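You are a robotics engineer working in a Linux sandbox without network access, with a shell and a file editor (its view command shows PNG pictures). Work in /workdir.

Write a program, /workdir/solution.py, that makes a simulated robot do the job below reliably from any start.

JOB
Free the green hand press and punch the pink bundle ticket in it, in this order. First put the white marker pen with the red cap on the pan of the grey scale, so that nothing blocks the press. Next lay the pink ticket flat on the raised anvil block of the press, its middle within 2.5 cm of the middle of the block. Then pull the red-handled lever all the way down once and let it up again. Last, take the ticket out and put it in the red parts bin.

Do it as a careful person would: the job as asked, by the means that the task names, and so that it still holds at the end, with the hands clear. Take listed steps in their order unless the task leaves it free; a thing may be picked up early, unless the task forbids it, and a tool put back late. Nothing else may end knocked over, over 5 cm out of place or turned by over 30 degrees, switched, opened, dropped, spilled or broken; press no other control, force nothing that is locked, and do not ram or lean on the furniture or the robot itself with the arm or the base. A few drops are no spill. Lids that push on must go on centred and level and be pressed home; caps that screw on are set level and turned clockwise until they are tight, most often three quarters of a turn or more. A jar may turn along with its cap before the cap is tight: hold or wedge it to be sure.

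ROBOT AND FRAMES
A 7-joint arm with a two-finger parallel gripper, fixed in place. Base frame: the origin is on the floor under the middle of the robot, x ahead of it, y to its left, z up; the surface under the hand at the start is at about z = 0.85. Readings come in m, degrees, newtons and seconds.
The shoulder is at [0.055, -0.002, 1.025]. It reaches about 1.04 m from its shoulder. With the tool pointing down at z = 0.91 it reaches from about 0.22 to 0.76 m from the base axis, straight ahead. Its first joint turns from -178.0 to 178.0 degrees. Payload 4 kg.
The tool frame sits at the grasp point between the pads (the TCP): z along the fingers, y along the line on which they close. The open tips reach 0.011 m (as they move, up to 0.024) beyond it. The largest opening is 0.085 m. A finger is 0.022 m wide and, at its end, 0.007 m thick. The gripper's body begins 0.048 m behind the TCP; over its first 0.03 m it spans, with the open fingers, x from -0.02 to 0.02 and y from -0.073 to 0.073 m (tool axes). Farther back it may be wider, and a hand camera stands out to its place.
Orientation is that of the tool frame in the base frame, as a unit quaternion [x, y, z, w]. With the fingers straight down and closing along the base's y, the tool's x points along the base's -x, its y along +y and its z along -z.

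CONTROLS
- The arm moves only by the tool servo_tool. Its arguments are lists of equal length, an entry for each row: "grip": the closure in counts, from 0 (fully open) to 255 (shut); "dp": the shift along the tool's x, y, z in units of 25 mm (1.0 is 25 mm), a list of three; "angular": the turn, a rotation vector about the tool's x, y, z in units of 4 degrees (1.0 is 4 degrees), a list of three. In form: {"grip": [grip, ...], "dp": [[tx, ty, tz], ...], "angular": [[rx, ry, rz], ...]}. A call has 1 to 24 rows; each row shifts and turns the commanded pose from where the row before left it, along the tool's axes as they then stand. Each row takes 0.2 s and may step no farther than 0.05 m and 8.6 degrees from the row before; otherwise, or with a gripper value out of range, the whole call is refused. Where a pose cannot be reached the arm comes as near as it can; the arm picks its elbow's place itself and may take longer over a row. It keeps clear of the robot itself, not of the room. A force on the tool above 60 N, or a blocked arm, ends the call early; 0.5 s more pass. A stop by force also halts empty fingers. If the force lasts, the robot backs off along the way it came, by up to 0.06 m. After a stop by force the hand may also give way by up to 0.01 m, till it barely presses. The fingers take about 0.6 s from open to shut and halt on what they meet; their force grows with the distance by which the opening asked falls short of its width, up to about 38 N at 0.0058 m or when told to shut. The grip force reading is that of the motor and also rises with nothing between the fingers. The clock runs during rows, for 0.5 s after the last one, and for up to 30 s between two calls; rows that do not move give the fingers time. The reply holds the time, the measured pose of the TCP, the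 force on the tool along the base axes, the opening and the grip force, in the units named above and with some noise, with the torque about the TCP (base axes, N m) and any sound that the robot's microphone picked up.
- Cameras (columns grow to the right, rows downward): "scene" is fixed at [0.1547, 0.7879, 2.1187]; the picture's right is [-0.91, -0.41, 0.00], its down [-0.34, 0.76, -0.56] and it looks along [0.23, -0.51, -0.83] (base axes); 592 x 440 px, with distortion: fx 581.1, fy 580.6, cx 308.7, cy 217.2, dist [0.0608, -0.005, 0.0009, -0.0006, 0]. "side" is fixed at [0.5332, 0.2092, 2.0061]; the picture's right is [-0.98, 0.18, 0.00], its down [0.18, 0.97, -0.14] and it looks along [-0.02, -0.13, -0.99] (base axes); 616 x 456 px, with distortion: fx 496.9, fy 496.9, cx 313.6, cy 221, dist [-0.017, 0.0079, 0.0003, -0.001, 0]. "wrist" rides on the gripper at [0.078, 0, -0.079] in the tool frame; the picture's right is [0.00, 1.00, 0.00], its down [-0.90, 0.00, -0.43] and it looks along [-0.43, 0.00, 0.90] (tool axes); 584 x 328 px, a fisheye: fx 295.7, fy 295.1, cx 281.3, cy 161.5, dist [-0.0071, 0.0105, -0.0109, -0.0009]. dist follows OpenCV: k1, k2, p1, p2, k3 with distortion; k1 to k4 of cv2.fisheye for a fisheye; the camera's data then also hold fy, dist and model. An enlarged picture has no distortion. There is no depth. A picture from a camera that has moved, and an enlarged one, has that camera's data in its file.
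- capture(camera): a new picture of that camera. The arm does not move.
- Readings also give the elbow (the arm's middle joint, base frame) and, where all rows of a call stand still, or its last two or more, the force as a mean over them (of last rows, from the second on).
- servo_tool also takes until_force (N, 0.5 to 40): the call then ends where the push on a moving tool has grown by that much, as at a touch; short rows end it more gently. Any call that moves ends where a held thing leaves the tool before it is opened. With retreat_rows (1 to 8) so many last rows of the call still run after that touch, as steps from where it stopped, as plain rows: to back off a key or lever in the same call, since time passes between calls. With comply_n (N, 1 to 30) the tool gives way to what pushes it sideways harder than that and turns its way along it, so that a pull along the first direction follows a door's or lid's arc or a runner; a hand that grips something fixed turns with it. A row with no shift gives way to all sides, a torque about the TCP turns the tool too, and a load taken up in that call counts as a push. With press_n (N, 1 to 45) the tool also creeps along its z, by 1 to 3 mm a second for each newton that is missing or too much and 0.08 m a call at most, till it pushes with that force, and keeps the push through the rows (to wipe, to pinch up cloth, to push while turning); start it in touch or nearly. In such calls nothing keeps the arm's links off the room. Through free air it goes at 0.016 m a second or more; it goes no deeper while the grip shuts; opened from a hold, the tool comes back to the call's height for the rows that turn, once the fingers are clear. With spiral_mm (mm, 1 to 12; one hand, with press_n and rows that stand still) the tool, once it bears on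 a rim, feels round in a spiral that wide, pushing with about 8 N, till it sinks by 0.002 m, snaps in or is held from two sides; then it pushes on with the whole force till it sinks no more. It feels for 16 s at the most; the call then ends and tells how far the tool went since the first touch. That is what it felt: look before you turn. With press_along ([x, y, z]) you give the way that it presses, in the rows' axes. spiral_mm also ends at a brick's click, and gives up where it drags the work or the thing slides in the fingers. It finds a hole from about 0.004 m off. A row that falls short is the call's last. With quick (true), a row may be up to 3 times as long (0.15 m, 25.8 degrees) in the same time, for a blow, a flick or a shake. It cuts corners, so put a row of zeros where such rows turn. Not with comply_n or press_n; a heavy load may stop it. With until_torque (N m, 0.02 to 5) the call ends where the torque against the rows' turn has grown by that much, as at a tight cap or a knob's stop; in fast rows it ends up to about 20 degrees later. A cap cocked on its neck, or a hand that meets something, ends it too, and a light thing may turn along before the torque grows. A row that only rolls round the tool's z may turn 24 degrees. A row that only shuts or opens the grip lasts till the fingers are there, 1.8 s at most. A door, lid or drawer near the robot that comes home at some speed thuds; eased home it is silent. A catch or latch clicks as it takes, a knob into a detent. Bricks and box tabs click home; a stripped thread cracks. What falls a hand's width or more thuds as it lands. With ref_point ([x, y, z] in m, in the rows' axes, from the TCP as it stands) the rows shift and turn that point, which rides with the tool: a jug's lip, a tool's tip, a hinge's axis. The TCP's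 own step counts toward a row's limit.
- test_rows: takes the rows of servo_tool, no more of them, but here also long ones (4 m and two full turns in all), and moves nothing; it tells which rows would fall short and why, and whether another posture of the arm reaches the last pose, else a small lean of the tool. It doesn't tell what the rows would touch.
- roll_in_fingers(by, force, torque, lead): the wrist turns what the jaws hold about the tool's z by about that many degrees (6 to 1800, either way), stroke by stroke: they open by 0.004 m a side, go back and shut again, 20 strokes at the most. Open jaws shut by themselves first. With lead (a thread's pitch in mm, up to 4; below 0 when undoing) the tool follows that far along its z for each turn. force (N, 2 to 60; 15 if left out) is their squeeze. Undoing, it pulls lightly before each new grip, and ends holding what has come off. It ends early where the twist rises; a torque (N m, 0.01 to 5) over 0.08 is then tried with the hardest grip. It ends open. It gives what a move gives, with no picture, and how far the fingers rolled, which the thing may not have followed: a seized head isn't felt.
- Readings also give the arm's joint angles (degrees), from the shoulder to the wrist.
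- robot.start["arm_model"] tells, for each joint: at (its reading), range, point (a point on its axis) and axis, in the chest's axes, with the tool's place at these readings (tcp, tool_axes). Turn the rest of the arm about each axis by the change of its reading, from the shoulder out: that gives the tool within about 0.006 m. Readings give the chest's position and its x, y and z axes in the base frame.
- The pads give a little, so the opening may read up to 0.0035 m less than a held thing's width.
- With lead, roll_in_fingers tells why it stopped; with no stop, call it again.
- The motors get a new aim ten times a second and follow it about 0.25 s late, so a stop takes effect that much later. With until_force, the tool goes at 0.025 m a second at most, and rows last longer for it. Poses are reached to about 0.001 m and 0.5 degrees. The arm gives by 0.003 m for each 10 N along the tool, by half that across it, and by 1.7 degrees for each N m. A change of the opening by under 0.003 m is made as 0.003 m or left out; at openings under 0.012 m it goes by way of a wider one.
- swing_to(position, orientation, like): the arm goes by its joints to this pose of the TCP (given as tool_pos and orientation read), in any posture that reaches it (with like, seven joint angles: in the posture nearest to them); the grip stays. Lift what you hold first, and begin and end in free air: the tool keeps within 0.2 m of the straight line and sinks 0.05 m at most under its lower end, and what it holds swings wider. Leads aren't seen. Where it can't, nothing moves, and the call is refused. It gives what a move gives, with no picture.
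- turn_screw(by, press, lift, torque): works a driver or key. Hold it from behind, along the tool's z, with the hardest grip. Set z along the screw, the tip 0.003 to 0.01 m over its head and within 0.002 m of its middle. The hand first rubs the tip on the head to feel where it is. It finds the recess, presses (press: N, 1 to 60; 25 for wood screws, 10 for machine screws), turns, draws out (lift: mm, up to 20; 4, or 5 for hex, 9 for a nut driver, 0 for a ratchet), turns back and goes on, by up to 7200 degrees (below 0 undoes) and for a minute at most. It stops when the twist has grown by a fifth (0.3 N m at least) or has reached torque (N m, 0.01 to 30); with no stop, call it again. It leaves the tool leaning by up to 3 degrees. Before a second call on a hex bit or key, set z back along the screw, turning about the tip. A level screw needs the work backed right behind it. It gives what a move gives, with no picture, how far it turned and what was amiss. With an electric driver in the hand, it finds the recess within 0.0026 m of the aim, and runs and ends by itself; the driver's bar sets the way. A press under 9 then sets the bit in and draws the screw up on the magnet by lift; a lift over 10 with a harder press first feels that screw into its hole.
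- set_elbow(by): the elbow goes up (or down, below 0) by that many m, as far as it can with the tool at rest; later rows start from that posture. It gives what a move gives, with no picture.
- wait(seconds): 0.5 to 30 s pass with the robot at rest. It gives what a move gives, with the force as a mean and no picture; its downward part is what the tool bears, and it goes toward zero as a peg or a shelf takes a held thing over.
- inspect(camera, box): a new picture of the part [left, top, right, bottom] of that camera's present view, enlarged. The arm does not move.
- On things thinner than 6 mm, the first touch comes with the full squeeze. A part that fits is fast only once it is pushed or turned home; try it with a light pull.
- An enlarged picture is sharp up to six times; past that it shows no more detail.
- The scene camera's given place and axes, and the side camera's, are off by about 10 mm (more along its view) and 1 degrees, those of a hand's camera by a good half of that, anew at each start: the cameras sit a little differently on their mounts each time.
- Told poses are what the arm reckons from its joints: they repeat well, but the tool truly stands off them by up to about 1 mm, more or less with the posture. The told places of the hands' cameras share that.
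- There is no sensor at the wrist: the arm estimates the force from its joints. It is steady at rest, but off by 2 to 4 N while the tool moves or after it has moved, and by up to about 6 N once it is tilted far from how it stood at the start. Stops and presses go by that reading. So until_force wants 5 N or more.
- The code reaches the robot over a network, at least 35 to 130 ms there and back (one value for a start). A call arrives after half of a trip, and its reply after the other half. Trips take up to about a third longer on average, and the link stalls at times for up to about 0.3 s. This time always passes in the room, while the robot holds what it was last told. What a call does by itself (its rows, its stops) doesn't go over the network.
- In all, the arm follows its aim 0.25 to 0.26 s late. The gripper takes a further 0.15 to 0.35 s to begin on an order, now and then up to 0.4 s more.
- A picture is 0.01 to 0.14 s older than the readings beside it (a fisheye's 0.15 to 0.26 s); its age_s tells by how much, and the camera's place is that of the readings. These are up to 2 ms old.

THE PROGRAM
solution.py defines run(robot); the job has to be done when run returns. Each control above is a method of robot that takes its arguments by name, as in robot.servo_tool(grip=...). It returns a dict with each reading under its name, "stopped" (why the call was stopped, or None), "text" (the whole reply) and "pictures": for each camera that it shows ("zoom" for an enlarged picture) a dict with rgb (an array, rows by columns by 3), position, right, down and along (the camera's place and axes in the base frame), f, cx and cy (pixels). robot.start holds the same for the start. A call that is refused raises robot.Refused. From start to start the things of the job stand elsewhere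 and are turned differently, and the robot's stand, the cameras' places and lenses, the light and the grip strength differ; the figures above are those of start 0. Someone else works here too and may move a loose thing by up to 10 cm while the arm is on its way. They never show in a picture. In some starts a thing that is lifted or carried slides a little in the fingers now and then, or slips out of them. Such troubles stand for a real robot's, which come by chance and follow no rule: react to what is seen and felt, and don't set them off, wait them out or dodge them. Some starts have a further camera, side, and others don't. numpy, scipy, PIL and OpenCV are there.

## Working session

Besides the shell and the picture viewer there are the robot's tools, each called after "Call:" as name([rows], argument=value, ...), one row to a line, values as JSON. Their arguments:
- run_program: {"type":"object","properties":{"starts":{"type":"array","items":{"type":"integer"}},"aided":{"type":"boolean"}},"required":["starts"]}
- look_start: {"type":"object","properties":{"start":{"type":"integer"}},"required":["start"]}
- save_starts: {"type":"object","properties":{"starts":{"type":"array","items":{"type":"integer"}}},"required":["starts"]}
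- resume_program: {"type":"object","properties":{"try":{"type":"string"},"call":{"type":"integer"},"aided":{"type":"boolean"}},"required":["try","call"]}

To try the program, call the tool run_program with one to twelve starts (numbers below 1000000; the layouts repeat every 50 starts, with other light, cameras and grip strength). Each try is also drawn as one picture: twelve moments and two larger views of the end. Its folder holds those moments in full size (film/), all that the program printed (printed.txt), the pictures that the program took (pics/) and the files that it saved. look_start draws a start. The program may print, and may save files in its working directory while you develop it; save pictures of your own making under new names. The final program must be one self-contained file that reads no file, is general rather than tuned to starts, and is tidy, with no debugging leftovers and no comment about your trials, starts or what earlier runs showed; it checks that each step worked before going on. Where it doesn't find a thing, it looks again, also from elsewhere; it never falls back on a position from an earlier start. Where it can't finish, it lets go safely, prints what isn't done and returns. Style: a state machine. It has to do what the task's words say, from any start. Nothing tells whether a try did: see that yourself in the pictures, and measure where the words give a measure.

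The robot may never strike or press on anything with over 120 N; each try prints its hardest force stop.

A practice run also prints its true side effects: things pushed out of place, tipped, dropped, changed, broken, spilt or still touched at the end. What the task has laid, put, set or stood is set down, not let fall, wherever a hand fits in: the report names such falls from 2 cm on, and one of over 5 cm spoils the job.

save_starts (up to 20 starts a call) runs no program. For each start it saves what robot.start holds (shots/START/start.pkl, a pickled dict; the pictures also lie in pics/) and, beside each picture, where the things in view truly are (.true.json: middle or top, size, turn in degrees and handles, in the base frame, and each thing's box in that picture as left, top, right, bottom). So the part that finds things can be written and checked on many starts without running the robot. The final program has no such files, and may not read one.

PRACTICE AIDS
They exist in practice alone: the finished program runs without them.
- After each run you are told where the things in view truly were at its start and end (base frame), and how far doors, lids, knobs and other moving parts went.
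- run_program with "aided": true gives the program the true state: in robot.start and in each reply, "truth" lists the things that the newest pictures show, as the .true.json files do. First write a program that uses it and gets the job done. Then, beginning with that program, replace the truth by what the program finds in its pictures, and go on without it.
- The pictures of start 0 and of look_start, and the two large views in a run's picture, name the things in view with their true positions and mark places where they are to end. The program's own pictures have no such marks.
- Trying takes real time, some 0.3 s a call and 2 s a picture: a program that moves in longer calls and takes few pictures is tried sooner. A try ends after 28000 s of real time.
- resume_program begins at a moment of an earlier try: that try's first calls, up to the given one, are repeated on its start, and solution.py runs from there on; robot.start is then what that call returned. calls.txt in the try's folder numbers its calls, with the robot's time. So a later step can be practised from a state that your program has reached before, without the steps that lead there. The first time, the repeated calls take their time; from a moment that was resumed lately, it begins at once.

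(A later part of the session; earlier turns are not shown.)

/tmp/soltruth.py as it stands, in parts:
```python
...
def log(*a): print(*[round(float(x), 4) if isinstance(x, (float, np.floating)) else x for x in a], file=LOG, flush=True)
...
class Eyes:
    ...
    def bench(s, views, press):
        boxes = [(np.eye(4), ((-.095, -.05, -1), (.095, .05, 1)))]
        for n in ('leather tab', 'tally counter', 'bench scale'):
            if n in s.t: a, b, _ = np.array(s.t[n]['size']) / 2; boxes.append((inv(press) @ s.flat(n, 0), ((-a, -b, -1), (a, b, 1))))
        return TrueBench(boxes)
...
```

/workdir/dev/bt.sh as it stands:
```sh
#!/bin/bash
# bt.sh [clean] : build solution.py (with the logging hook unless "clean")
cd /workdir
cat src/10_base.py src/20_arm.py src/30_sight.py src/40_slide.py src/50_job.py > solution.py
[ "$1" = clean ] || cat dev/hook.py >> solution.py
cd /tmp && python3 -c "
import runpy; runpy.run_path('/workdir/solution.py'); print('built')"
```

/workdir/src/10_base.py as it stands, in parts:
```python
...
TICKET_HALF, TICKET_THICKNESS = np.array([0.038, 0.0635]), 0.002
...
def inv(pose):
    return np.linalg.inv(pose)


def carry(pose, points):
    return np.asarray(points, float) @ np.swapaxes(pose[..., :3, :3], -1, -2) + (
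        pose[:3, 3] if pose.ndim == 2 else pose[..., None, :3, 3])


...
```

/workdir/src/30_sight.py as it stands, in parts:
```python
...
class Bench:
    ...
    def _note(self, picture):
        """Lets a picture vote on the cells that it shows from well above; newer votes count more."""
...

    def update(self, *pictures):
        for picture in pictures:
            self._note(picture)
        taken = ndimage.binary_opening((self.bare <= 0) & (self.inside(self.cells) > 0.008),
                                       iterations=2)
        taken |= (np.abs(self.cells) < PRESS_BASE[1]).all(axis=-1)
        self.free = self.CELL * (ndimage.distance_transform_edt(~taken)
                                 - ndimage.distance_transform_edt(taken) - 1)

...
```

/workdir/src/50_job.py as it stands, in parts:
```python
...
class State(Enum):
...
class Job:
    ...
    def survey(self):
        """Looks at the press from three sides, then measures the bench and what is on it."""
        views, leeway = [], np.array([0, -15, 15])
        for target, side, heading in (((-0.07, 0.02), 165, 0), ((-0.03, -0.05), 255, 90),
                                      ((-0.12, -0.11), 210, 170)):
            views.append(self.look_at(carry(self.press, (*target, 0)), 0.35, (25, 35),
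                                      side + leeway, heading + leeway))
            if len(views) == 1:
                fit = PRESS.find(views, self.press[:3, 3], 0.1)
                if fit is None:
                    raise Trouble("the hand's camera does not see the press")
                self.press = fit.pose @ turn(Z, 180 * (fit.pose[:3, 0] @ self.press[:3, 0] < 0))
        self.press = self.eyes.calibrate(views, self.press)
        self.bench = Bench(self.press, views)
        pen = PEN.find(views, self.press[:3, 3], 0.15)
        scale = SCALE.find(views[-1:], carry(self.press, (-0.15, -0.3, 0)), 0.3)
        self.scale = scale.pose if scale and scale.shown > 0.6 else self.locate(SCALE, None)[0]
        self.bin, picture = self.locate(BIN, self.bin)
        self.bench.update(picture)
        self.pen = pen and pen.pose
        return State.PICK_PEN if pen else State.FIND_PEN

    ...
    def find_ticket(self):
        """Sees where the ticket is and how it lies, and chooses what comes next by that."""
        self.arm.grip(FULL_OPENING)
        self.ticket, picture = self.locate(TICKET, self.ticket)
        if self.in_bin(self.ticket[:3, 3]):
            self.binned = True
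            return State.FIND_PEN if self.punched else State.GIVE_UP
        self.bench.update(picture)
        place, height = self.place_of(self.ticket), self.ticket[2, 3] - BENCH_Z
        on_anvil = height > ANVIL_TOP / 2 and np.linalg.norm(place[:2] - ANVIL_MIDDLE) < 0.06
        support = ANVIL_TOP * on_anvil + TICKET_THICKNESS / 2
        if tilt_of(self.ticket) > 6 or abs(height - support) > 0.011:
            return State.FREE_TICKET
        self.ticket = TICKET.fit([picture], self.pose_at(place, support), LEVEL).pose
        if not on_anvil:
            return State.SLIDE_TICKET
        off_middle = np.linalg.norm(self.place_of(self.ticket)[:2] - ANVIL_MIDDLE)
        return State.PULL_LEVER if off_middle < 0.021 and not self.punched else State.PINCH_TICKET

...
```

View /tmp/m.png

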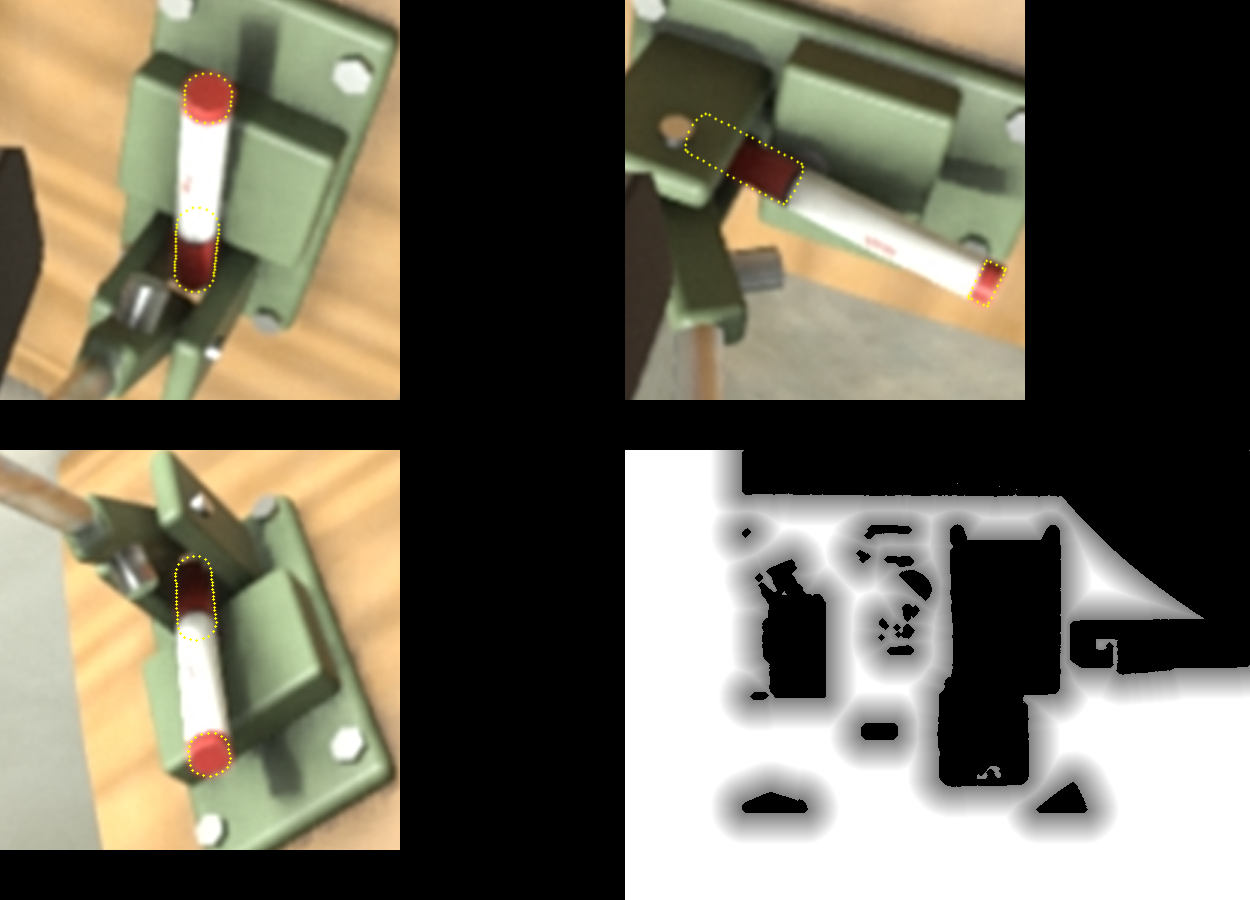

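```bash
cd /workdir && python3 - <<'EOF'
p='src/30_sight.py'; s=open(p).read()
s=s.replace('''    def update(self, *pictures):
        for picture in pictures:
            self._note(picture)
''','''    def update(self, picture=None, ticket=None):
        """Takes in a further picture, and that nothing else stands where the ticket lies."""
        if picture:
            self._note(picture)
        if ticket is not None:
            under = np.abs(carry(inv(ticket), self.points)[..., :2]) < TICKET_HALF + 0.004
            self.bare[under.all(axis=-1)] = 1
''')
open(p,'w').write(s)
p='src/50_job.py'; s=open(p).read()
s=s.replace('''        self.bench.update(picture)
        place, height =''','''        place, height =''')
s=s.replace('''        if not on_anvil:
            return State.SLIDE_TICKET
''','''        if not on_anvil:
            self.bench.update(picture, self.ticket)
            return State.SLIDE_TICKET
''')
open(p,'w').write(s)
EOF
dev/bt.sh
cat > dev/sum.py <<'EOF'
import sys,glob,re,numpy as np
for d in sorted(glob.glob('/workdir/runs/%s_start*'%sys.argv[1]),key=lambda d:int(d.split('start')[-1])):
    L=open(d+'/log.txt').read().split('\n'); ab=dict(find_press='fp',survey='sv',find_pen='fP',pick_pen='PK',place_pen='PL',find_ticket='fT',free_ticket='FREE',slide_ticket='SL',pinch_ticket='PI',lay_ticket='LAY',pull_lever='LV',bin_ticket='BIN',recover='REC',give_up='GIVEUP')
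    seq=[]
    for l in L:
        if l.startswith('STATE'): seq.append(ab.get(l.split()[1],l.split()[1]))
        if l.startswith('   drag'): seq[-1]+='.'
        if ' NONE' in l: seq[-1]+='?'
    print(d.split('/')[-1],' '.join(seq),[l[4:] for l in L if l.startswith('END')])
    for l in L:
        if l.startswith(('TROUBLE','CRASH','   stop','   REFUSED','   sound')) or 'Error' in l: print('      ',l[:170])
EOF
```

```text
built
```

Call:
run_program(starts=[2,3,4,5,6,7,8,9,10,11,12,13], aided=true)

```text
start 2: the program ran to its end; ended at 391 s after 201 calls; force stops 0; side effects: none; picture: runs/014_start2/film.png
truly, at the start (base frame, m): marker pen middle [0.638, -0.173, 0.907], turned -44.0 degrees; bench scale pan top [0.293, -0.335, 0.868], turned -135.0 degrees; bundle ticket middle [0.44, 0.021, 0.851], turned 45.0 degrees; snap press anvil top [0.651, -0.185, 0.89], turned -135.0 degrees; snap press lever middle [0.645, -0.178, 1.046], turned to -55.0 degrees (shut -55.0, open 0.0); packed bin middle [0.412, -0.525, 0.912], turned 45.0 degrees; leather tab middle [0.421, -0.181, 0.852], turned -135.0 degrees; bench scale middle [0.28, -0.322, 0.859], turned -135.0 degrees
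truly, at the end (base frame, m): 
truly, parts that move: snap press lever turns from -55 (shut) to 0 (open) degrees: -55 at the start, -55 to 0 on the way, -55 at the end; count key slides from 0 (shut) to 5 (open) mm: -0 at the start, -0 to -0 on the way, -0 at the end; zero key slides from 0 (shut) to 5 (open) mm: -0 at the start, -0 to -0 on the way, -0 at the end; bench scale tare button slides from 0 (shut) to 2 (open) mm: -0 at the start, -0 to -0 on the way, -0 at the end; sealer arm turns from -16 (shut) to 0 (open) degrees: -16 at the start, -16 to -16 on the way, -16 at the end; top left drawer unit drawer slides from 0 (shut) to 475 (open) mm: 0 at the start, 0 to 0 on the way, 0 at the end; second left drawer unit drawer slides from 0 (shut) to 475 (open) mm: 0 at the start, 0 to 0 on the way, 0 at the end
PINCH_TICKET: the fingers did not get the ticket
BIN_TICKET: what the hand held slipped out of the fingers

start 3: the program ran to its end; ended at 270 s after 139 calls; force stops 0; side effects: none; picture: runs/014_start3/film.png
truly, at the start (base frame, m): marker pen middle [0.523, 0.379, 0.907], turned 1.0 degrees; bench scale pan top [0.394, 0.02, 0.868], turned -90.0 degrees; bundle ticket middle [0.305, 0.281, 0.851], turned 90.0 degrees; snap press anvil top [0.541, 0.38, 0.89], turned -90.0 degrees; snap press lever middle [0.532, 0.38, 1.046], turned to -55.0 degrees (shut -55.0, open 0.0); packed bin middle [0.74, -0.207, 0.912], turned 176.0 degrees; bench scale middle [0.376, 0.02, 0.859], turned -90.0 degrees; bench scale tare button middle [0.29, -0.035, 0.869], slid to -0.0 (shut 0.0, open 0.002); sealer arm middle [0.556, -0.286, 0.985], turned to -16.0 degrees (shut -16.0, open 0.0); poly bag middle [0.349, -0.24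, 0.85], its own corners [[0.276, -0.19, 0.85], [0.276, -0.29, 0.851], [0.416, -0.29, 0.85], [0.416, -0.19, 0.85]], 100% lying open; zero key middle [0.562, 0.156, 0.897], slid to -0.0 (shut 0.0, open 0.005); leather tab middle [0.376, 0.22, 0.852], turned -90.0 degrees; count key middle [0.562, 0.199, 0.897], slid to -0.0 (shut 0.0, open 0.005); tally counter middle [0.556, 0.18, 0.871], turned -90.0 degrees; bag sealer middle [0.556, -0.32, 0.9], turned -90.0 degrees; poly bag middle [0.349, -0.365, 0.85], its own corners [[0.276, -0.315, 0.85], [0.276, -0.415, 0.851], [0.416, -0.415, 0.85], [0.416, -0.315, 0.85]], 100% lying open
truly, at the end (base frame, m): marker pen middle [0.392, 0.019, 0.877], turned -135.0 degrees; bench scale pan top [0.394, 0.02, 0.868], turned -90.0 degrees; bundle ticket middle [0.766, -0.203, 0.855], turned -90.0 degrees; snap press anvil top [0.541, 0.38, 0.89], turned -90.0 degrees; snap press lever middle [0.532, 0.38, 1.046], turned to -55.0 degrees (shut -55.0, open 0.0); packed bin middle [0.74, -0.207, 0.913], turned 176.0 degrees; bench scale middle [0.376, 0.02, 0.859], turned -90.0 degrees; bench scale tare button middle [0.29, -0.035, 0.869], slid to -0.0 (shut 0.0, open 0.002); zero key middle [0.562, 0.156, 0.897], slid to -0.0 (shut 0.0, open 0.005); leather tab middle [0.376, 0.22, 0.852], turned -90.0 degrees; poly bag middle [0.349, -0.24, 0.85], its own corners [[0.276, -0.19, 0.85], [0.276, -0.29, 0.851], [0.416, -0.29, 0.85], [0.416, -0.19, 0.85]], 100% lying open; count key middle [0.562, 0.199, 0.897], slid to -0.0 (shut 0.0, open 0.005); tally counter middle [0.556, 0.18, 0.871], turned -90.0 degrees; sealer arm middle [0.556, -0.286, 0.985], turned to -16.0 degrees (shut -16.0, open 0.0); bag sealer middle [0.556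, -0.32, 0.9], turned -90.0 degrees; poly bag middle [0.349, -0.365, 0.85], its own corners [[0.276, -0.315, 0.85], [0.276, -0.415, 0.851], [0.416, -0.415, 0.85], [0.416, -0.315, 0.85]], 100% lying open
truly, parts that move: snap press lever turns from -55 (shut) to 0 (open) degrees: -55 at the start, -55 to -0 on the way, -55 at the end; bench scale tare button slides from 0 (shut) to 2 (open) mm: -0 at the start, -0 to -0 on the way, -0 at the end; sealer arm turns from -16 (shut) to 0 (open) degrees: -16 at the start, -16 to -16 on the way, -16 at the end; zero key slides from 0 (shut) to 5 (open) mm: -0 at the start, -0 to -0 on the way, -0 at the end; count key slides from 0 (shut) to 5 (open) mm: -0 at the start, -0 to -0 on the way, -0 at the end

start 4: the program ran to its end; ended at 319 s after 182 calls; force stops 0; side effects: none; picture: runs/014_start4/film.png
truly, at the start (base frame, m): marker pen middle [0.523, 0.429, 0.907], turned 1.0 degrees; bench scale pan top [0.394, 0.07, 0.868], turned -90.0 degrees; bundle ticket middle [0.461, 0.288, 0.851], turned 90.0 degrees; snap press anvil top [0.541, 0.43, 0.89], turned -90.0 degrees; snap press lever middle [0.532, 0.43, 1.046], turned to -55.0 degrees (shut -55.0, open 0.0); packed bin middle [0.613, 0.02, 0.912], turned 90.0 degrees; bench scale tare button middle [0.29, 0.015, 0.869], slid to -0.0 (shut 0.0, open 0.002); bench scale middle [0.376, 0.07, 0.859], turned -90.0 degrees; sealer arm middle [0.556, -0.236, 0.985], turned to -16.0 degrees (shut -16.0, open 0.0); poly bag middle [0.349, -0.19, 0.85], its own corners [[0.276, -0.14, 0.85], [0.276, -0.24, 0.851], [0.416, -0.24, 0.85], [0.416, -0.14, 0.85]], 100% lying open; zero key middle [0.562, 0.206, 0.897], slid to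 -0.0 (shut 0.0, open 0.005); leather tab middle [0.376, 0.27, 0.852], turned -90.0 degrees; count key middle [0.562, 0.249, 0.897], slid to -0.0 (shut 0.0, open 0.005); tally counter middle [0.556, 0.23, 0.871], turned -90.0 degrees; bag sealer middle [0.556, -0.27, 0.9], turned -90.0 degrees; poly bag middle [0.349, -0.315, 0.85], its own corners [[0.276, -0.265, 0.85], [0.276, -0.365, 0.851], [0.416, -0.365, 0.85], [0.416, -0.265, 0.85]], 100% lying open
truly, at the end (base frame, m): marker pen middle [0.392, 0.072, 0.877], turned -45.0 degrees; bench scale pan top [0.394, 0.07, 0.868], turned -90.0 degrees; bundle ticket middle [0.614, 0.047, 0.855], turned 178.0 degrees; snap press anvil top [0.541, 0.43, 0.89], turned -90.0 degrees; snap press lever middle [0.532, 0.43, 1.046], turned to -55.0 degrees (shut -55.0, open 0.0); packed bin middle [0.613, 0.02, 0.913], turned 90.0 degrees; bench scale middle [0.376, 0.07, 0.859], turned -90.0 degrees; bench scale tare button middle [0.29, 0.015, 0.869], slid to -0.0 (shut 0.0, open 0.002); zero key middle [0.562, 0.206, 0.897], slid to -0.0 (shut 0.0, open 0.005); leather tab middle [0.376, 0.27, 0.852], turned -90.0 degrees; count key middle [0.562, 0.249, 0.897], slid to -0.0 (shut 0.0, open 0.005); tally counter middle [0.556, 0.23, 0.871], turned -90.0 degrees; poly bag middle [0.349, -0.19, 0.85], its own corners [[0.276, -0.14, 0.85], [0.276, -0.24, 0.851], [0.416, -0.24, 0.85], [0.416, -0.14, 0.85]], 100% lying open; sealer arm middle [0.556, -0.236, 0.985], turned to -16.0 degrees (shut -16.0, open 0.0)
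truly, parts that move: snap press lever turns from -55 (shut) to 0 (open) degrees: -55 at the start, -55 to 0 on the way, -55 at the end; bench scale tare button slides from 0 (shut) to 2 (open) mm: -0 at the start, -0 to -0 on the way, -0 at the end; sealer arm turns from -16 (shut) to 0 (open) degrees: -16 at the start, -16 to -16 on the way, -16 at the end; zero key slides from 0 (shut) to 5 (open) mm: -0 at the start, -0 to -0 on the way, -0 at the end; count key slides from 0 (shut) to 5 (open) mm: -0 at the start, -0 to -0 on the way, -0 at the end

start 5: the program ran to its end; ended at 272 s after 133 calls; force stops 0; side effects: none; picture: runs/014_start5/film.png
truly, at the start (base frame, m): marker pen middle [0.523, 0.329, 0.907], turned 1.0 degrees; bench scale pan top [0.394, -0.03, 0.868], turned -90.0 degrees; bundle ticket middle [0.394, 0.349, 0.851], turned 90.0 degrees; snap press anvil top [0.541, 0.33, 0.89], turned -90.0 degrees; snap press lever middle [0.532, 0.33, 1.046], turned to -55.0 degrees (shut -55.0, open 0.0); packed bin middle [0.65, -0.107, 0.912], turned 89.0 degrees; bench scale middle [0.376, -0.03, 0.859], turned -90.0 degrees; bench scale tare button middle [0.29, -0.085, 0.869], slid to -0.0 (shut 0.0, open 0.002); zero key middle [0.562, 0.106, 0.897], slid to -0.0 (shut 0.0, open 0.005); leather tab middle [0.376, 0.17, 0.852], turned -90.0 degrees; count key middle [0.562, 0.149, 0.897], slid to -0.0 (shut 0.0, open 0.005); tally counter middle [0.556, 0.13, 0.871], turned -90.0 degrees; poly bag middle [0.349, -0.29, 0.85], its own corners [[0.276, -0.24, 0.85], [0.276, -0.34, 0.851], [0.416, -0.34, 0.85], [0.416, -0.24, 0.85]], 100% lying open; sealer arm middle [0.556, -0.336, 0.985], turned to -16.0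 degrees (shut -16.0, open 0.0); top left drawer unit drawer middle [0.463, 0.099, 0.729], slid to 0.0 (shut 0.0, open 0.475)
truly, at the end (base frame, m): 
truly, parts that move: snap press lever turns from -55 (shut) to 0 (open) degrees: -55 at the start, -55 to -0 on the way, -55 at the end; bench scale tare button slides from 0 (shut) to 2 (open) mm: -0 at the start, -0 to -0 on the way, -0 at the end; zero key slides from 0 (shut) to 5 (open) mm: -0 at the start, -0 to -0 on the way, -0 at the end; count key slides from 0 (shut) to 5 (open) mm: -0 at the start, -0 to -0 on the way, -0 at the end; sealer arm turns from -16 (shut) to 0 (open) degrees: -16 at the start, -16 to -16 on the way, -16 at the end; top left drawer unit drawer slides from 0 (shut) to 475 (open) mm: 0 at the start, 0 to 0 on the way, 0 at the end; second left drawer unit drawer slides from 0 (shut) to 475 (open) mm: 0 at the start, 0 to 0 on the way, 0 at the end

start 6: the program ran to its end; ended at 307 s after 169 calls; force stops 0; side effects: none; picture: runs/014_start6/film.png
truly, at the start (base frame, m): marker pen middle [0.523, 0.329, 0.907], turned 1.0 degrees; bench scale pan top [0.394, -0.03, 0.868], turned -90.0 degrees; bundle ticket middle [0.251, 0.171, 0.851], turned 90.0 degrees; snap press anvil top [0.541, 0.33, 0.89], turned -90.0 degrees; snap press lever middle [0.532, 0.33, 1.046], turned to -55.0 degrees (shut -55.0, open 0.0); packed bin middle [0.722, -0.183, 0.912], turned 161.0 degrees; bench scale middle [0.376, -0.03, 0.859], turned -90.0 degrees; bench scale tare button middle [0.29, -0.085, 0.869], slid to -0.0 (shut 0.0, open 0.002); zero key middle [0.562, 0.106, 0.897], slid to -0.0 (shut 0.0, open 0.005); leather tab middle [0.376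, 0.17, 0.852], turned -90.0 degrees; count key middle [0.562, 0.149, 0.897], slid to -0.0 (shut 0.0, open 0.005); poly bag middle [0.349, -0.29, 0.85], its own corners [[0.276, -0.24, 0.85], [0.276, -0.34, 0.851], [0.416, -0.34, 0.85], [0.416, -0.24, 0.85]], 100% lying open; sealer arm middle [0.556, -0.336, 0.985], turned to -16.0 degrees (shut -16.0, open 0.0); tally counter middle [0.556, 0.13, 0.871], turned -90.0 degrees; bag sealer middle [0.556, -0.37, 0.9], turned -90.0 degrees
truly, at the end (base frame, m): 
truly, parts that move: snap press lever turns from -55 (shut) to 0 (open) degrees: -55 at the start, -55 to 0 on the way, -55 at the end; bench scale tare button slides from 0 (shut) to 2 (open) mm: -0 at the start, -0 to -0 on the way, -0 at the end; zero key slides from 0 (shut) to 5 (open) mm: -0 at the start, -0 to -0 on the way, -0 at the end; count key slides from 0 (shut) to 5 (open) mm: -0 at the start, -0 to -0 on the way, -0 at the end; sealer arm turns from -16 (shut) to 0 (open) degrees: -16 at the start, -16 to -16 on the way, -16 at the end; top left drawer unit drawer slides from 0 (shut) to 475 (open) mm: 0 at the start, 0 to 0 on the way, 0 at the end; second left drawer unit drawer slides from 0 (shut) to 475 (open) mm: 0 at the start, 0 to 0 on the way, 0 at the end

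start 7: the program ran to its end; ended at 223 s after 112 calls; force stops 0; side effects: marker was dropped, not set down; marker pen was let fall 5 cm into its place; picture: runs/014_start7/film.png
truly, at the start (base frame, m): marker pen middle [0.429, -0.473, 0.907], turned -89.0 degrees; bench scale pan top [0.07, -0.344, 0.868], turned 180.0 degrees; bundle ticket middle [0.306, -0.209, 0.851], turned 0.0 degrees; snap press anvil top [0.43, -0.491, 0.89], turned 180.0 degrees; snap press lever middle [0.43, -0.482, 1.046], turned to -55.0 degrees (shut -55.0, open 0.0); packed bin middle [0.02, -0.563, 0.912], turned 0.0 degrees; leather tab middle [0.27, -0.326, 0.852], turned -180.0 degrees
truly, at the end (base frame, m): marker pen middle [0.319, -0.214, 0.862], turned 90.0 degrees; bench scale pan top [0.07, -0.344, 0.868], turned 180.0 degrees; bundle ticket middle [0.306, -0.209, 0.851], turned 0.0 degrees; snap press anvil top [0.43, -0.491, 0.89], turned 180.0 degrees; snap press lever middle [0.43, -0.482, 1.046], turned to -55.0 degrees (shut -55.0, open 0.0); packed bin middle [0.02, -0.563, 0.912], turned 0.0 degrees; leather tab middle [0.27, -0.326, 0.852], turned -180.0 degrees; bench scale middle [0.07, -0.326, 0.859], turned 180.0 degrees; count key middle [0.249, -0.512, 0.897], slid to -0.0 (shut 0.0, open 0.005); tally counter middle [0.23, -0.506, 0.871], turned 180.0 degrees; zero key middle [0.206, -0.512, 0.897], slid to -0.0 (shut 0.0, open 0.005); bench scale tare button middle [0.015, -0.24, 0.869], slid to -0.0 (shut 0.0, open 0.002)
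truly, parts that move: snap press lever turns from -55 (shut) to 0 (open) degrees: -55 at the start, -55 to -55 on the way, -55 at the end; count key slides from 0 (shut) to 5 (open) mm: -0 at the start, -0 to -0 on the way, -0 at the end; zero key slides from 0 (shut) to 5 (open) mm: -0 at the start, -0 to -0 on the way, -0 at the end; bench scale tare button slides from 0 (shut) to 2 (open) mm: -0 at the start, -0 to -0 on the way, -0 at the end; sealer arm turns from -16 (shut) to 0 (open) degrees: -16 at the start, -16 to -16 on the way, -16 at the end
Not done: the pen is not on the scale's pan
Not done: the ticket is not punched
Not done: the ticket is not in the bin

start 8: the program ran to its end; ended at 274 s after 138 calls; force stops 0; side effects: none; picture: runs/014_start8/film.png
truly, at the start (base frame, m): marker pen middle [0.429, -0.473, 0.907], turned -89.0 degrees; bench scale pan top [0.07, -0.344, 0.868], turned 180.0 degrees; bundle ticket middle [0.361, -0.205, 0.851], turned 0.0 degrees; snap press anvil top [0.43, -0.491, 0.89], turned 180.0 degrees; snap press lever middle [0.43, -0.482, 1.046], turned to -55.0 degrees (shut -55.0, open 0.0); packed bin middle [0.02, -0.563, 0.912], turned 0.0 degrees; leather tab middle [0.27, -0.326, 0.852], turned -180.0 degrees
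truly, at the end (base frame, m): marker pen middle [0.07, -0.344, 0.877], turned -134.0 degrees; bench scale pan top [0.07, -0.344, 0.868], turned -180.0 degrees; bundle ticket middle [0.001, -0.563, 0.855], turned 95.0 degrees; snap press anvil top [0.43, -0.491, 0.89], turned 180.0 degrees; snap press lever middle [0.43, -0.482, 1.046], turned to -55.0 degrees (shut -55.0, open 0.0); packed bin middle [0.02, -0.563, 0.913], turned 0.0 degrees; bench scale middle [0.07, -0.326, 0.859], turned -180.0 degrees; bench scale tare button middle [0.015, -0.24, 0.869], slid to -0.0 (shut 0.0, open 0.002); zero key middle [0.206, -0.512, 0.897], slid to -0.0 (shut 0.0, open 0.005); leather tab middle [0.27, -0.326, 0.852], turned -180.0 degrees; count key middle [0.249, -0.512, 0.897], slid to -0.0 (shut 0.0, open 0.005); tally counter middle [0.23, -0.506, 0.871], turned 180.0 degrees; poly bag middle [-0.19, -0.299, 0.85], its own corners [[-0.14, -0.226, 0.85], [-0.24, -0.226, 0.851], [-0.24, -0.366, 0.85], [-0.14, -0.366, 0.85]], 100% lying open; sealer arm middle [-0.236, -0.506, 0.985], turned to -16.0 degrees (shut -16.0, open 0.0)
truly, parts that move: snap press lever turns from -55 (shut) to 0 (open) degrees: -55 at the start, -55 to 0 on the way, -55 at the end; count key slides from 0 (shut) to 5 (open) mm: -0 at the start, -0 to -0 on the way, -0 at the end; zero key slides from 0 (shut) to 5 (open) mm: -0 at the start, -0 to -0 on the way, -0 at the end; bench scale tare button slides from 0 (shut) to 2 (open) mm: -0 at the start, -0 to -0 on the way, -0 at the end; sealer arm turns from -16 (shut) to 0 (open) degrees: -16 at the start, -16 to -16 on the way, -16 at the end; second left drawer unit drawer slides from 0 (shut) to 475 (open) mm: 0 at the start, 0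 to 0 on the way, 0 at the end; top left drawer unit drawer slides from 0 (shut) to 475 (open) mm: 0 at the start, 0 to 0 on the way, 0 at the end

start 9: the program ran to its end; ended at 275 s after 140 calls; force stops 0; side effects: none; picture: runs/014_start9/film.png
truly, at the start (base frame, m): marker pen middle [0.573, 0.429, 0.907], turned 1.0 degrees; bench scale pan top [0.444, 0.07, 0.868], turned -90.0 degrees; bundle ticket middle [0.332, 0.325, 0.851], turned 90.0 degrees; snap press anvil top [0.591, 0.43, 0.89], turned -90.0 degrees; snap press lever middle [0.582, 0.43, 1.046], turned to -55.0 degrees (shut -55.0, open 0.0); packed bin middle [0.663, 0.02, 0.912], turned 90.0 degrees; bench scale middle [0.426, 0.07, 0.859], turned -90.0 degrees; sealer arm middle [0.606, -0.236, 0.985], turned to -16.0 degrees (shut -16.0, open 0.0); bench scale tare button middle [0.34, 0.015, 0.869], slid to -0.0 (shut 0.0, open 0.002); zero key middle [0.612, 0.206, 0.897], slid to -0.0 (shut 0.0, open 0.005); poly bag middle [0.399, -0.19, 0.85], its own corners [[0.326, -0.14, 0.85], [0.326, -0.24, 0.851], [0.466, -0.24, 0.85], [0.466, -0.14, 0.85]], 100% lying open; count key middle [0.612, 0.249, 0.897], slid to -0.0 (shut 0.0, open 0.005); tally counter middle [0.606, 0.23, 0.871], turned -90.0 degrees; bag sealer middle [0.606, -0.27, 0.9], turned -90.0 degrees; leather tab middle [0.426, 0.27, 0.852], turned -90.0 degrees; poly bag middle [0.399, -0.315, 0.85], its own corners [[0.326, -0.265, 0.85], [0.326, -0.365, 0.851], [0.466, -0.365, 0.85], [0.466, -0.265, 0.85]], 100% lying open
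truly, at the end (base frame, m): marker pen middle [0.443, 0.072, 0.878], turned -46.0 degrees; bench scale pan top [0.444, 0.07, 0.868], turned -90.0 degrees; bundle ticket middle [0.646, 0.048, 0.855], turned 179.0 degrees; snap press anvil top [0.591, 0.43, 0.89], turned -90.0 degrees; snap press lever middle [0.582, 0.43, 1.046], turned to -55.0 degrees (shut -55.0, open 0.0); packed bin middle [0.663, 0.02, 0.913], turned 90.0 degrees; bench scale middle [0.426, 0.07, 0.859], turned -90.0 degrees; bench scale tare button middle [0.34, 0.015, 0.869], slid to -0.0 (shut 0.0, open 0.002); zero key middle [0.612, 0.206, 0.897], slid to -0.0 (shut 0.0, open 0.005); leather tab middle [0.426, 0.27, 0.852], turned -90.0 degrees; count key middle [0.612, 0.249, 0.897], slid to -0.0 (shut 0.0, open 0.005); tally counter middle [0.606, 0.23, 0.871], turned -90.0 degrees; poly bag middle [0.399, -0.19, 0.85], its own corners [[0.326, -0.14, 0.85], [0.326, -0.24, 0.851], [0.466, -0.24, 0.85], [0.466, -0.14, 0.85]], 100% lying open; sealer arm middle [0.606, -0.236, 0.985], turned to -16.0 degrees (shut -16.0, open 0.0); top left drawer unit drawer middle [0.513, 0.199, 0.729], slid to 0.0 (shut 0.0, open 0.475)
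truly, parts that move: snap press lever turns from -55 (shut) to 0 (open) degrees: -55 at the start, -55 to 0 on the way, -55 at the end; sealer arm turns from -16 (shut) to 0 (open) degrees: -16 at the start, -16 to -16 on the way, -16 at the end; bench scale tare button slides from 0 (shut) to 2 (open) mm: -0 at the start, -0 to -0 on the way, -0 at the end; zero key slides from 0 (shut) to 5 (open) mm: -0 at the start, -0 to -0 on the way, -0 at the end; count key slides from 0 (shut) to 5 (open) mm: -0 at the start, -0 to -0 on the way, -0 at the end; top left drawer unit drawer slides from 0 (shut) to 475 (open) mm: 0 at the start, 0 to 0 on the way, 0 at the end; second left drawer unit drawer slides from 0 (shut) to 475 (open) mm: 0 at the start, 0 to 0 on the way, 0 at the end

start 10: the program ran to its end; ended at 282 s after 151 calls; force stops 0; side effects: none; picture: runs/014_start10/film.png
truly, at the start (base frame, m): marker pen middle [0.523, 0.379, 0.907], turned 1.0 degrees; bench scale pan top [0.394, 0.02, 0.868], turned -90.0 degrees; bundle ticket middle [0.323, 0.388, 0.851], turned 90.0 degrees; snap press anvil top [0.541, 0.38, 0.89], turned -90.0 degrees; snap press lever middle [0.532, 0.38, 1.046], turned to -55.0 degrees (shut -55.0, open 0.0); packed bin middle [0.613, -0.03, 0.912], turned 90.0 degrees; bench scale middle [0.376, 0.02, 0.859], turned -90.0 degrees; bench scale tare button middle [0.29, -0.035, 0.869], slid to -0.0 (shut 0.0, open 0.002); zero key middle [0.562, 0.156, 0.897], slid to -0.0 (shut 0.0, open 0.005); leather tab middle [0.376, 0.22, 0.852], turned -90.0 degrees; sealer arm middle [0.556, -0.286, 0.985], turned to -16.0 degrees (shut -16.0, open 0.0); count key middle [0.562, 0.199, 0.897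], slid to -0.0 (shut 0.0, open 0.005); poly bag middle [0.349, -0.24, 0.85], its own corners [[0.276, -0.19, 0.85], [0.276, -0.29, 0.851], [0.416, -0.29, 0.85], [0.416, -0.19, 0.85]], 100% lying open; tally counter middle [0.556, 0.18, 0.871], turned -90.0 degrees; bag sealer middle [0.556, -0.32, 0.9], turned -90.0 degrees
truly, at the end (base frame, m): 
truly, parts that move: snap press lever turns from -55 (shut) to 0 (open) degrees: -55 at the start, -55 to 0 on the way, -55 at the end; bench scale tare button slides from 0 (shut) to 2 (open) mm: -0 at the start, -0 to -0 on the way, -0 at the end; zero key slides from 0 (shut) to 5 (open) mm: -0 at the start, -0 to -0 on the way, -0 at the end; sealer arm turns from -16 (shut) to 0 (open) degrees: -16 at the start, -16 to -16 on the way, -16 at the end; count key slides from 0 (shut) to 5 (open) mm: -0 at the start, -0 to -0 on the way, -0 at the end; second left drawer unit drawer slides from 0 (shut) to 475 (open) mm: 0 at the start, 0 to 0 on the way, 0 at the end

start 11: the program ran to its end; ended at 368 s after 214 calls; force stops 0; side effects: none; picture: runs/014_start11/film.png
truly, at the start (base frame, m): marker pen middle [0.523, 0.329, 0.907], turned 1.0 degrees; bench scale pan top [0.394, -0.03, 0.868], turned -90.0 degrees; bundle ticket middle [0.453, 0.164, 0.851], turned 90.0 degrees; snap press anvil top [0.541, 0.33, 0.89], turned -90.0 degrees; snap press lever middle [0.532, 0.33, 1.046], turned to -55.0 degrees (shut -55.0, open 0.0); packed bin middle [0.708, -0.258, 0.912], turned -5.0 degrees; sealer arm middle [0.556, -0.336, 0.985], turned to -16.0 degrees (shut -16.0, open 0.0); bench scale middle [0.376, -0.03, 0.859], turned -90.0 degrees; zero key middle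 [0.562, 0.106, 0.897], slid to -0.0 (shut 0.0, open 0.005); bench scale tare button middle [0.29, -0.085, 0.869], slid to -0.0 (shut 0.0, open 0.002); count key middle [0.562, 0.149, 0.897], slid to -0.0 (shut 0.0, open 0.005); tally counter middle [0.556, 0.13, 0.871], turned -90.0 degrees; poly bag middle [0.349, -0.29, 0.85], its own corners [[0.276, -0.24, 0.85], [0.276, -0.34, 0.851], [0.416, -0.34, 0.85], [0.416, -0.24, 0.85]], 100% lying open; bag sealer middle [0.556, -0.37, 0.9], turned -90.0 degrees; leather tab middle [0.376, 0.17, 0.852], turned -90.0 degrees; parts scoop middle [0.736, 0.11, 0.871], turned -90.0 degrees
truly, at the end (base frame, m): 
truly, parts that move: snap press lever turns from -55 (shut) to 0 (open) degrees: -55 at the start, -55 to 0 on the way, -55 at the end; sealer arm turns from -16 (shut) to 0 (open) degrees: -16 at the start, -16 to -16 on the way, -16 at the end; zero key slides from 0 (shut) to 5 (open) mm: -0 at the start, -0 to -0 on the way, -0 at the end; bench scale tare button slides from 0 (shut) to 2 (open) mm: -0 at the start, -0 to -0 on the way, -0 at the end; count key slides from 0 (shut) to 5 (open) mm: -0 at the start, -0 to -0 on the way, -0 at the end; top left drawer unit drawer slides from 0 (shut) to 475 (open) mm: 0 at the start, 0 to 0 on the way, 0 at the end; third left drawer unit drawer slides from 0 (shut) to 475 (open) mm: -0 at the start, -0 to -0 on the way, -0 at the end
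PINCH_TICKET: the fingers did not get the ticket

start 12: the program ran to its end; ended at 328 s after 170 calls; force stops 0; side effects: none; picture: runs/014_start12/film.png
truly, at the start (base frame, m): marker pen middle [0.573, 0.379, 0.907], turned 1.0 degrees; bench scale pan top [0.444, 0.02, 0.868], turned -90.0 degrees; bundle ticket middle [0.343, 0.218, 0.851], turned 90.0 degrees; snap press anvil top [0.591, 0.38, 0.89], turned -90.0 degrees; snap press lever middle [0.582, 0.38, 1.046], turned to -55.0 degrees (shut -55.0, open 0.0); packed bin middle [0.663, -0.03, 0.912], turned 90.0 degrees; bench scale tare button middle [0.34, -0.035, 0.869], slid to -0.0 (shut 0.0, open 0.002); bench scale middle [0.426, 0.02, 0.859], turned -90.0 degrees; poly bag middle [0.399, -0.24, 0.85], its own corners [[0.326, -0.19, 0.85], [0.326, -0.29, 0.851], [0.466, -0.29, 0.85], [0.466, -0.19, 0.85]], 100% lying open; sealer arm middle [0.606, -0.286, 0.985], turned to -16.0 degrees (shut -16.0, open 0.0); leather tab middle [0.426, 0.22, 0.852], turned -90.0 degrees; zero key middle [0.612, 0.156, 0.897], slid to -0.0 (shut 0.0, open 0.005); count key middle [0.612, 0.199, 0.897], slid to -0.0 (shut 0.0, open 0.005); tally counter middle [0.606, 0.18, 0.871], turned -90.0 degrees; poly bag middle [0.399, -0.365, 0.85], its own corners [[0.326, -0.315, 0.85], [0.326, -0.415, 0.851], [0.466, -0.415, 0.85], [0.466, -0.315, 0.85]], 100% lying open; bag sealer middle [0.606, -0.32, 0.9], turned -90.0 degrees
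truly, at the end (base frame, m): marker pen middle [0.441, 0.021, 0.877], turned -45.0 degrees; bench scale pan top [0.444, 0.02, 0.868], turned -90.0 degrees; bundle ticket middle [0.671, -0.053, 0.855], turned -173.0 degrees; snap press anvil top [0.591, 0.38, 0.89], turned -90.0 degrees; snap press lever middle [0.582, 0.38, 1.046], turned to -55.0 degrees (shut -55.0, open 0.0); packed bin middle [0.663, -0.03, 0.913], turned 90.0 degrees; bench scale middle [0.426, 0.02, 0.859], turned -90.0 degrees; bench scale tare button middle [0.34, -0.035, 0.869], slid to -0.0 (shut 0.0, open 0.002); zero key middle [0.612, 0.156, 0.897], slid to -0.0 (shut 0.0, open 0.005); leather tab middle [0.426, 0.22, 0.852], turned -90.0 degrees; count key middle [0.612, 0.199, 0.897], slid to -0.0 (shut 0.0, open 0.005); tally counter middle [0.606, 0.18, 0.871], turned -90.0 degrees; poly bag middle [0.399, -0.24, 0.85], its own corners [[0.326, -0.19, 0.85], [0.326, -0.29, 0.851], [0.466, -0.29, 0.85], [0.466, -0.19, 0.85]], 100% lying open; sealer arm middle [0.606, -0.286, 0.985], turned to -16.0 degrees (shut -16.0, open 0.0); top left drawer unit drawer middle [0.513, 0.149, 0.729], slid to 0.0 (shut 0.0, open 0.475)
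truly, parts that move: snap press lever turns from -55 (shut) to 0 (open) degrees: -55 at the start, -55 to 0 on the way, -55 at the end; bench scale tare button slides from 0 (shut) to 2 (open) mm: -0 at the start, -0 to -0 on the way, -0 at the end; sealer arm turns from -16 (shut) to 0 (open) degrees: -16 at the start, -16 to -16 on the way, -16 at the end; zero key slides from 0 (shut) to 5 (open) mm: -0 at the start, -0 to -0 on the way, -0 at the end; count key slides from 0 (shut) to 5 (open) mm: -0 at the start, -0 to -0 on the way, -0 at the end; top left drawer unit drawer slides from 0 (shut) to 475 (open) mm: 0 at the start, 0 to 0 on the way, 0 at the end; second left drawer unit drawer slides from 0 (shut) to 475 (open) mm: 0 at the start, 0 to 0 on the way, 0 at the end
PINCH_TICKET: the fingers did not get the ticket

start 13: the program ran to its end; ended at 260 s after 124 calls; force stops 0; side effects: none; picture: runs/014_start13/film.png
truly, at the start (base frame, m): marker pen middle [0.573, 0.429, 0.907], turned 1.0 degrees; bench scale pan top [0.444, 0.07, 0.868], turned -90.0 degrees; bundle ticket middle [0.452, 0.431, 0.851], turned 90.0 degrees; snap press anvil top [0.591, 0.43, 0.89], turned -90.0 degrees; snap press lever middle [0.582, 0.43, 1.046], turned to -55.0 degrees (shut -55.0, open 0.0); packed bin middle [0.663, 0.02, 0.912], turned 90.0 degrees; bench scale tare button middle [0.34, 0.015, 0.869], slid to -0.0 (shut 0.0, open 0.002); bench scale middle [0.426, 0.07, 0.859], turned -90.0 degrees; poly bag middle [0.399, -0.19, 0.85], its own corners [[0.326, -0.14, 0.85], [0.326, -0.24, 0.851], [0.466, -0.24, 0.85], [0.466, -0.14, 0.85]], 100% lying open; sealer arm middle [0.606, -0.236, 0.985], turned to -16.0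 degrees (shut -16.0, open 0.0); leather tab middle [0.426, 0.27, 0.852], turned -90.0 degrees; zero key middle [0.612, 0.206, 0.897], slid to -0.0 (shut 0.0, open 0.005); count key middle [0.612, 0.249, 0.897], slid to -0.0 (shut 0.0, open 0.005); tally counter middle [0.606, 0.23, 0.871], turned -90.0 degrees; poly bag middle [0.399, -0.315, 0.85], its own corners [[0.326, -0.265, 0.85], [0.326, -0.365, 0.851], [0.466, -0.365, 0.85], [0.466, -0.265, 0.85]], 100% lying open; bag sealer middle [0.606, -0.27, 0.9], turned -90.0 degrees
truly, at the end (base frame, m): marker pen middle [0.442, 0.072, 0.877], turned -45.0 degrees; bench scale pan top [0.444, 0.07, 0.868], turned -90.0 degrees; bundle ticket middle [0.664, 0.049, 0.855], turned 180.0 degrees; snap press anvil top [0.591, 0.43, 0.89], turned -90.0 degrees; snap press lever middle [0.582, 0.43, 1.046], turned to -55.0 degrees (shut -55.0, open 0.0); packed bin middle [0.663, 0.02, 0.913], turned 90.0 degrees; bench scale middle [0.426, 0.07, 0.859], turned -90.0 degrees; bench scale tare button middle [0.34, 0.015, 0.869], slid to -0.0 (shut 0.0, open 0.002); zero key middle [0.612, 0.206, 0.897], slid to -0.0 (shut 0.0, open 0.005); leather tab middle [0.426, 0.27, 0.852], turned -90.0 degrees; count key middle [0.612, 0.249, 0.897], slid to -0.0 (shut 0.0, open 0.005); tally counter middle [0.606, 0.23, 0.871], turned -90.0 degrees; poly bag middle [0.399, -0.19, 0.85], its own corners [[0.326, -0.14, 0.85], [0.326, -0.24, 0.851], [0.466, -0.24, 0.85], [0.466, -0.14, 0.85]], 100% lying open; sealer arm middle [0.606, -0.236, 0.985], turned to -16.0 degrees (shut -16.0, open 0.0)
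truly, parts that move: snap press lever turns from -55 (shut) to 0 (open) degrees: -55 at the start, -55 to 0 on the way, -55 at the end; bench scale tare button slides from 0 (shut) to 2 (open) mm: -0 at the start, -0 to -0 on the way, -0 at the end; sealer arm turns from -16 (shut) to 0 (open) degrees: -16 at the start, -16 to -16 on the way, -16 at the end; zero key slides from 0 (shut) to 5 (open) mm: -0 at the start, -0 to -0 on the way, -0 at the end; count key slides from 0 (shut) to 5 (open) mm: -0 at the start, -0 to -0 on the way, -0 at the end
```

```bash
cd /workdir && python3 dev/sum.py 014; sed -n '/STATE pick_pen/,$p' runs/014_start7/log.txt | head -32 | cut -c1-170
```

```text
014_start2 fp sv PK PL fT? SL.. PI REC fT SL. PI LAY fT LV fT PI BIN REC fT SL.. PI BIN fT fP ['t 391.1 calls 201 cpu 23 True True True']
       TROUBLE pinch_ticket the fingers did not get the ticket
          sound 126 heard: thud
          stop 148 the held thing left the tool; the commanded pose is now the measured one
       TROUBLE bin_ticket what the hand held slipped out of the fingers
          stop 171 stopped in row 2: the held thing left the tool; the commanded pose is now the measured one
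014_start3 fp sv PK PL fT SL.. PI LAY fT LV fT PI BIN fT fP ['t 269.7 calls 139 cpu 16 True True True']
          sound 101 heard: thud
014_start4 fp sv PK PL fT SL........ PI LAY fT LV fT PI BIN fT fP ['t 318.7 calls 182 cpu 17 True True True']
          stop 55 stopped in row 2: the held thing left the tool; the commanded pose is now the measured one
          stop 63 stopped in row 2: the held thing left the tool; the commanded pose is now the measured one
          stop 71 stopped in row 2: the held thing left the tool; the commanded pose is now the measured one
          stop 95 stopped in row 2: the held thing left the tool; the commanded pose is now the measured one
          stop 103 stopped in row 2: the held thing left the tool; the commanded pose is now the measured one
          sound 143 heard: thud
014_start5 fp sv PK PL fT SL. PI LAY fT LV fT PI BIN fT fP ['t 272.3 calls 133 cpu 16 True True True']
          REFUSED 6 swing_to it found no way there; nothing moved
          sound 96 heard: thud
014_start6 fp sv PK PL fT SL... PI LAY fT LV fT PI BIN fT fP PK PL fP ['t 306.7 calls 169 cpu 23 True True True']
          sound 108 heard: thud
014_start7 fp sv PK PL PL PL PL PL PL PL PL PL PL PL PL GIVEUP ['t 223.0 calls 112 cpu 20 False False False']
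014_start8 fp sv PK PL fT SL.. PI LAY fT LV fT PI BIN fT fP ['t 274.3 calls 138 cpu 16 True True True']
          sound 100 heard: thud
014_start9 fp sv PK PL fT SL... PI LAY fT LV fT PI BIN fT fP ['t 274.6 calls 140 cpu 16 True True True']
          sound 103 heard: thud
014_start10 fp sv PK PL fT SL. fT SL.. PI LAY fT LV fT PI BIN fT fP ['t 282.2 calls 151 cpu 17 True True True']
          sound 113 heard: thud
014_start11 fp? sv PK PL fT SL........ PI REC fT SL. PI LAY fT LV fT PI BIN fT fP ['t 367.5 calls 214 cpu 19 True True True']
          REFUSED 7 swing_to it found no way there; nothing moved
          stop 59 stopped in row 2: the held thing left the tool; the commanded pose is now the measured one
          stop 67 stopped in row 2: the held thing left the tool; the commanded pose is now the measured one
          stop 91 stopped in row 2: the held thing left the tool; the commanded pose is now the measured one
          stop 99 stopped in row 2: the held thing left the tool; the commanded pose is now the measured one
          stop 115 stopped in row 2: the held thing left the tool; the commanded pose is now the measured one
       TROUBLE pinch_ticket the fingers did not get the ticket
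          sound 175 heard: thud
014_start12 fp sv PK PL fT SL... PI REC fT SL. PI LAY fT LV fT PI BIN fT fP ['t 327.5 calls 170 cpu 18 True True True']
       TROUBLE pinch_ticket the fingers did not get the ticket
          sound 133 heard: thud
014_start13 fp sv PK PL fT SL. PI LAY fT LV fT PI BIN fT fP ['t 259.8 calls 124 cpu 15 True True True']
          sound 88 heard: thud
STATE pick_pen call 19 t 39.7
   begin 25 22 of 72 q [-60  17 -10 101   0  37 135] cpu 0.5
  pic 26 #32 wrist t 56.1 pen [-19   1  57] 1/13 | ticket [-283 -121    1] 90/0
   fit pen shown 1.0 matched 0.694 at [-19  -1  54] yaw -179 tilt 13 ERR [-0.5 -1.3 -2.5  0.7]
   touch 28 False left 0.7 F [-0.9  0.9  1.1]
   closed 29 0.017
STATE place_pen call 31 t 64.6
   begin 33 1 of 4 q [-51   1   4 128  38  52  76] cpu 0.4
  pic 34 #41 wrist t 69.4 pen [-149 -359  119] -45/20 hand [-33.   -0.4  31.1] | ticket [-283 -121    1] 90/0
   fit scale shown 0.723 matched 0.383 at [-166 -365    0] yaw 0 tilt 0 ERR [ 2.1 -7.6  0.   0.3]
   begin 36 31 of 104 q [-87  10   3  91  -6  90 135] cpu 0.4
  pic 37 #45 wrist t 74.6 pen [-151 -355  189] -49/49 hand [-32.7   0.2  32.1] | ticket [-283 -121    1] 90/0
   find scale shown 0.774 matched 0.979 at [-170 -358    0] yaw 0 tilt 0 ERR [-2.1 -0.2  0.   0.7] cpu 0.2
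STATE place_pen call 37 t 74.6
   begin 39 1 of 4 q [-63   1 -10 128  38  53  74] cpu 0.4
  pic 40 #49 wrist t 80.3 pen [-154 -356  119] -44/18 hand [-33.4  -0.2  32.2] | ticket [-283 -121    1] 90/0
   fit scale shown 0.723 matched 0.277 at [-174 -365    0] yaw 1 tilt 0 ERR [-6.2 -7.8  0.   0.8]
   begin 42 31 of 104 q [-86   9   3  92  -5  90 134] cpu 0.4
  pic 43 #53 wrist t 85.9 pen [-158 -352  189] -49/49 hand [-32.9  -0.5  32.4] | ticket [-283 -121    1] 90/0
   find scale shown 0.766 matched 0.926 at [-170 -357    0] yaw 0 tilt 0 ERR [-2.5  0.   0.   0.6] cpu 0.2
STATE place_pen call 43 t 85.9
   begin 45 1 of 4 q [-64   1 -12 128  38  53  74] cpu 0.4
  pic 46 #57 wrist t 91.6 pen [-155 -356  118] -45/19 hand [-32.9  -0.3  32.1] | ticket [-283 -121    1] 90/0
   fit scale shown 0.746 matched 0.402 at [-169 -365    0] yaw 1 tilt 0 ERR [-1.  -7.5  0.   1.7]
   begin 48 31 of 104 q [-85   9   4  92  -6  89 135] cpu 0.4
  pic 49 #61 wrist t 97.2 pen [-158 -351  188] -49/51 hand [-32.6  -0.5  32.7] | ticket [-283 -121    1] 90/0
   find scale shown 0.766 matched 0.937 at [-170 -358    0] yaw 0 tilt 0 ERR [-2.7 -0.4  0.   0.7] cpu 0.3
STATE place_pen call 49 t 97.2
   begin 51 1 of 4 q [-62   1  -9 128  38  53  74] cpu 0.5
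  pic 52 #65 wrist t 103.0 pen [-155 -356  117] -44/19 hand [-32.9  -0.3  33.2] | ticket [-283 -121    1] 90/0
   fit scale shown 0.723 matched 0.33 at [-174 -365    0] yaw 0 tilt 0 ERR [-6.4 -7.3  0.   0.6]
   begin 54 31 of 104 q [-84   9   6  92  -6  90 135] cpu 0.5
```

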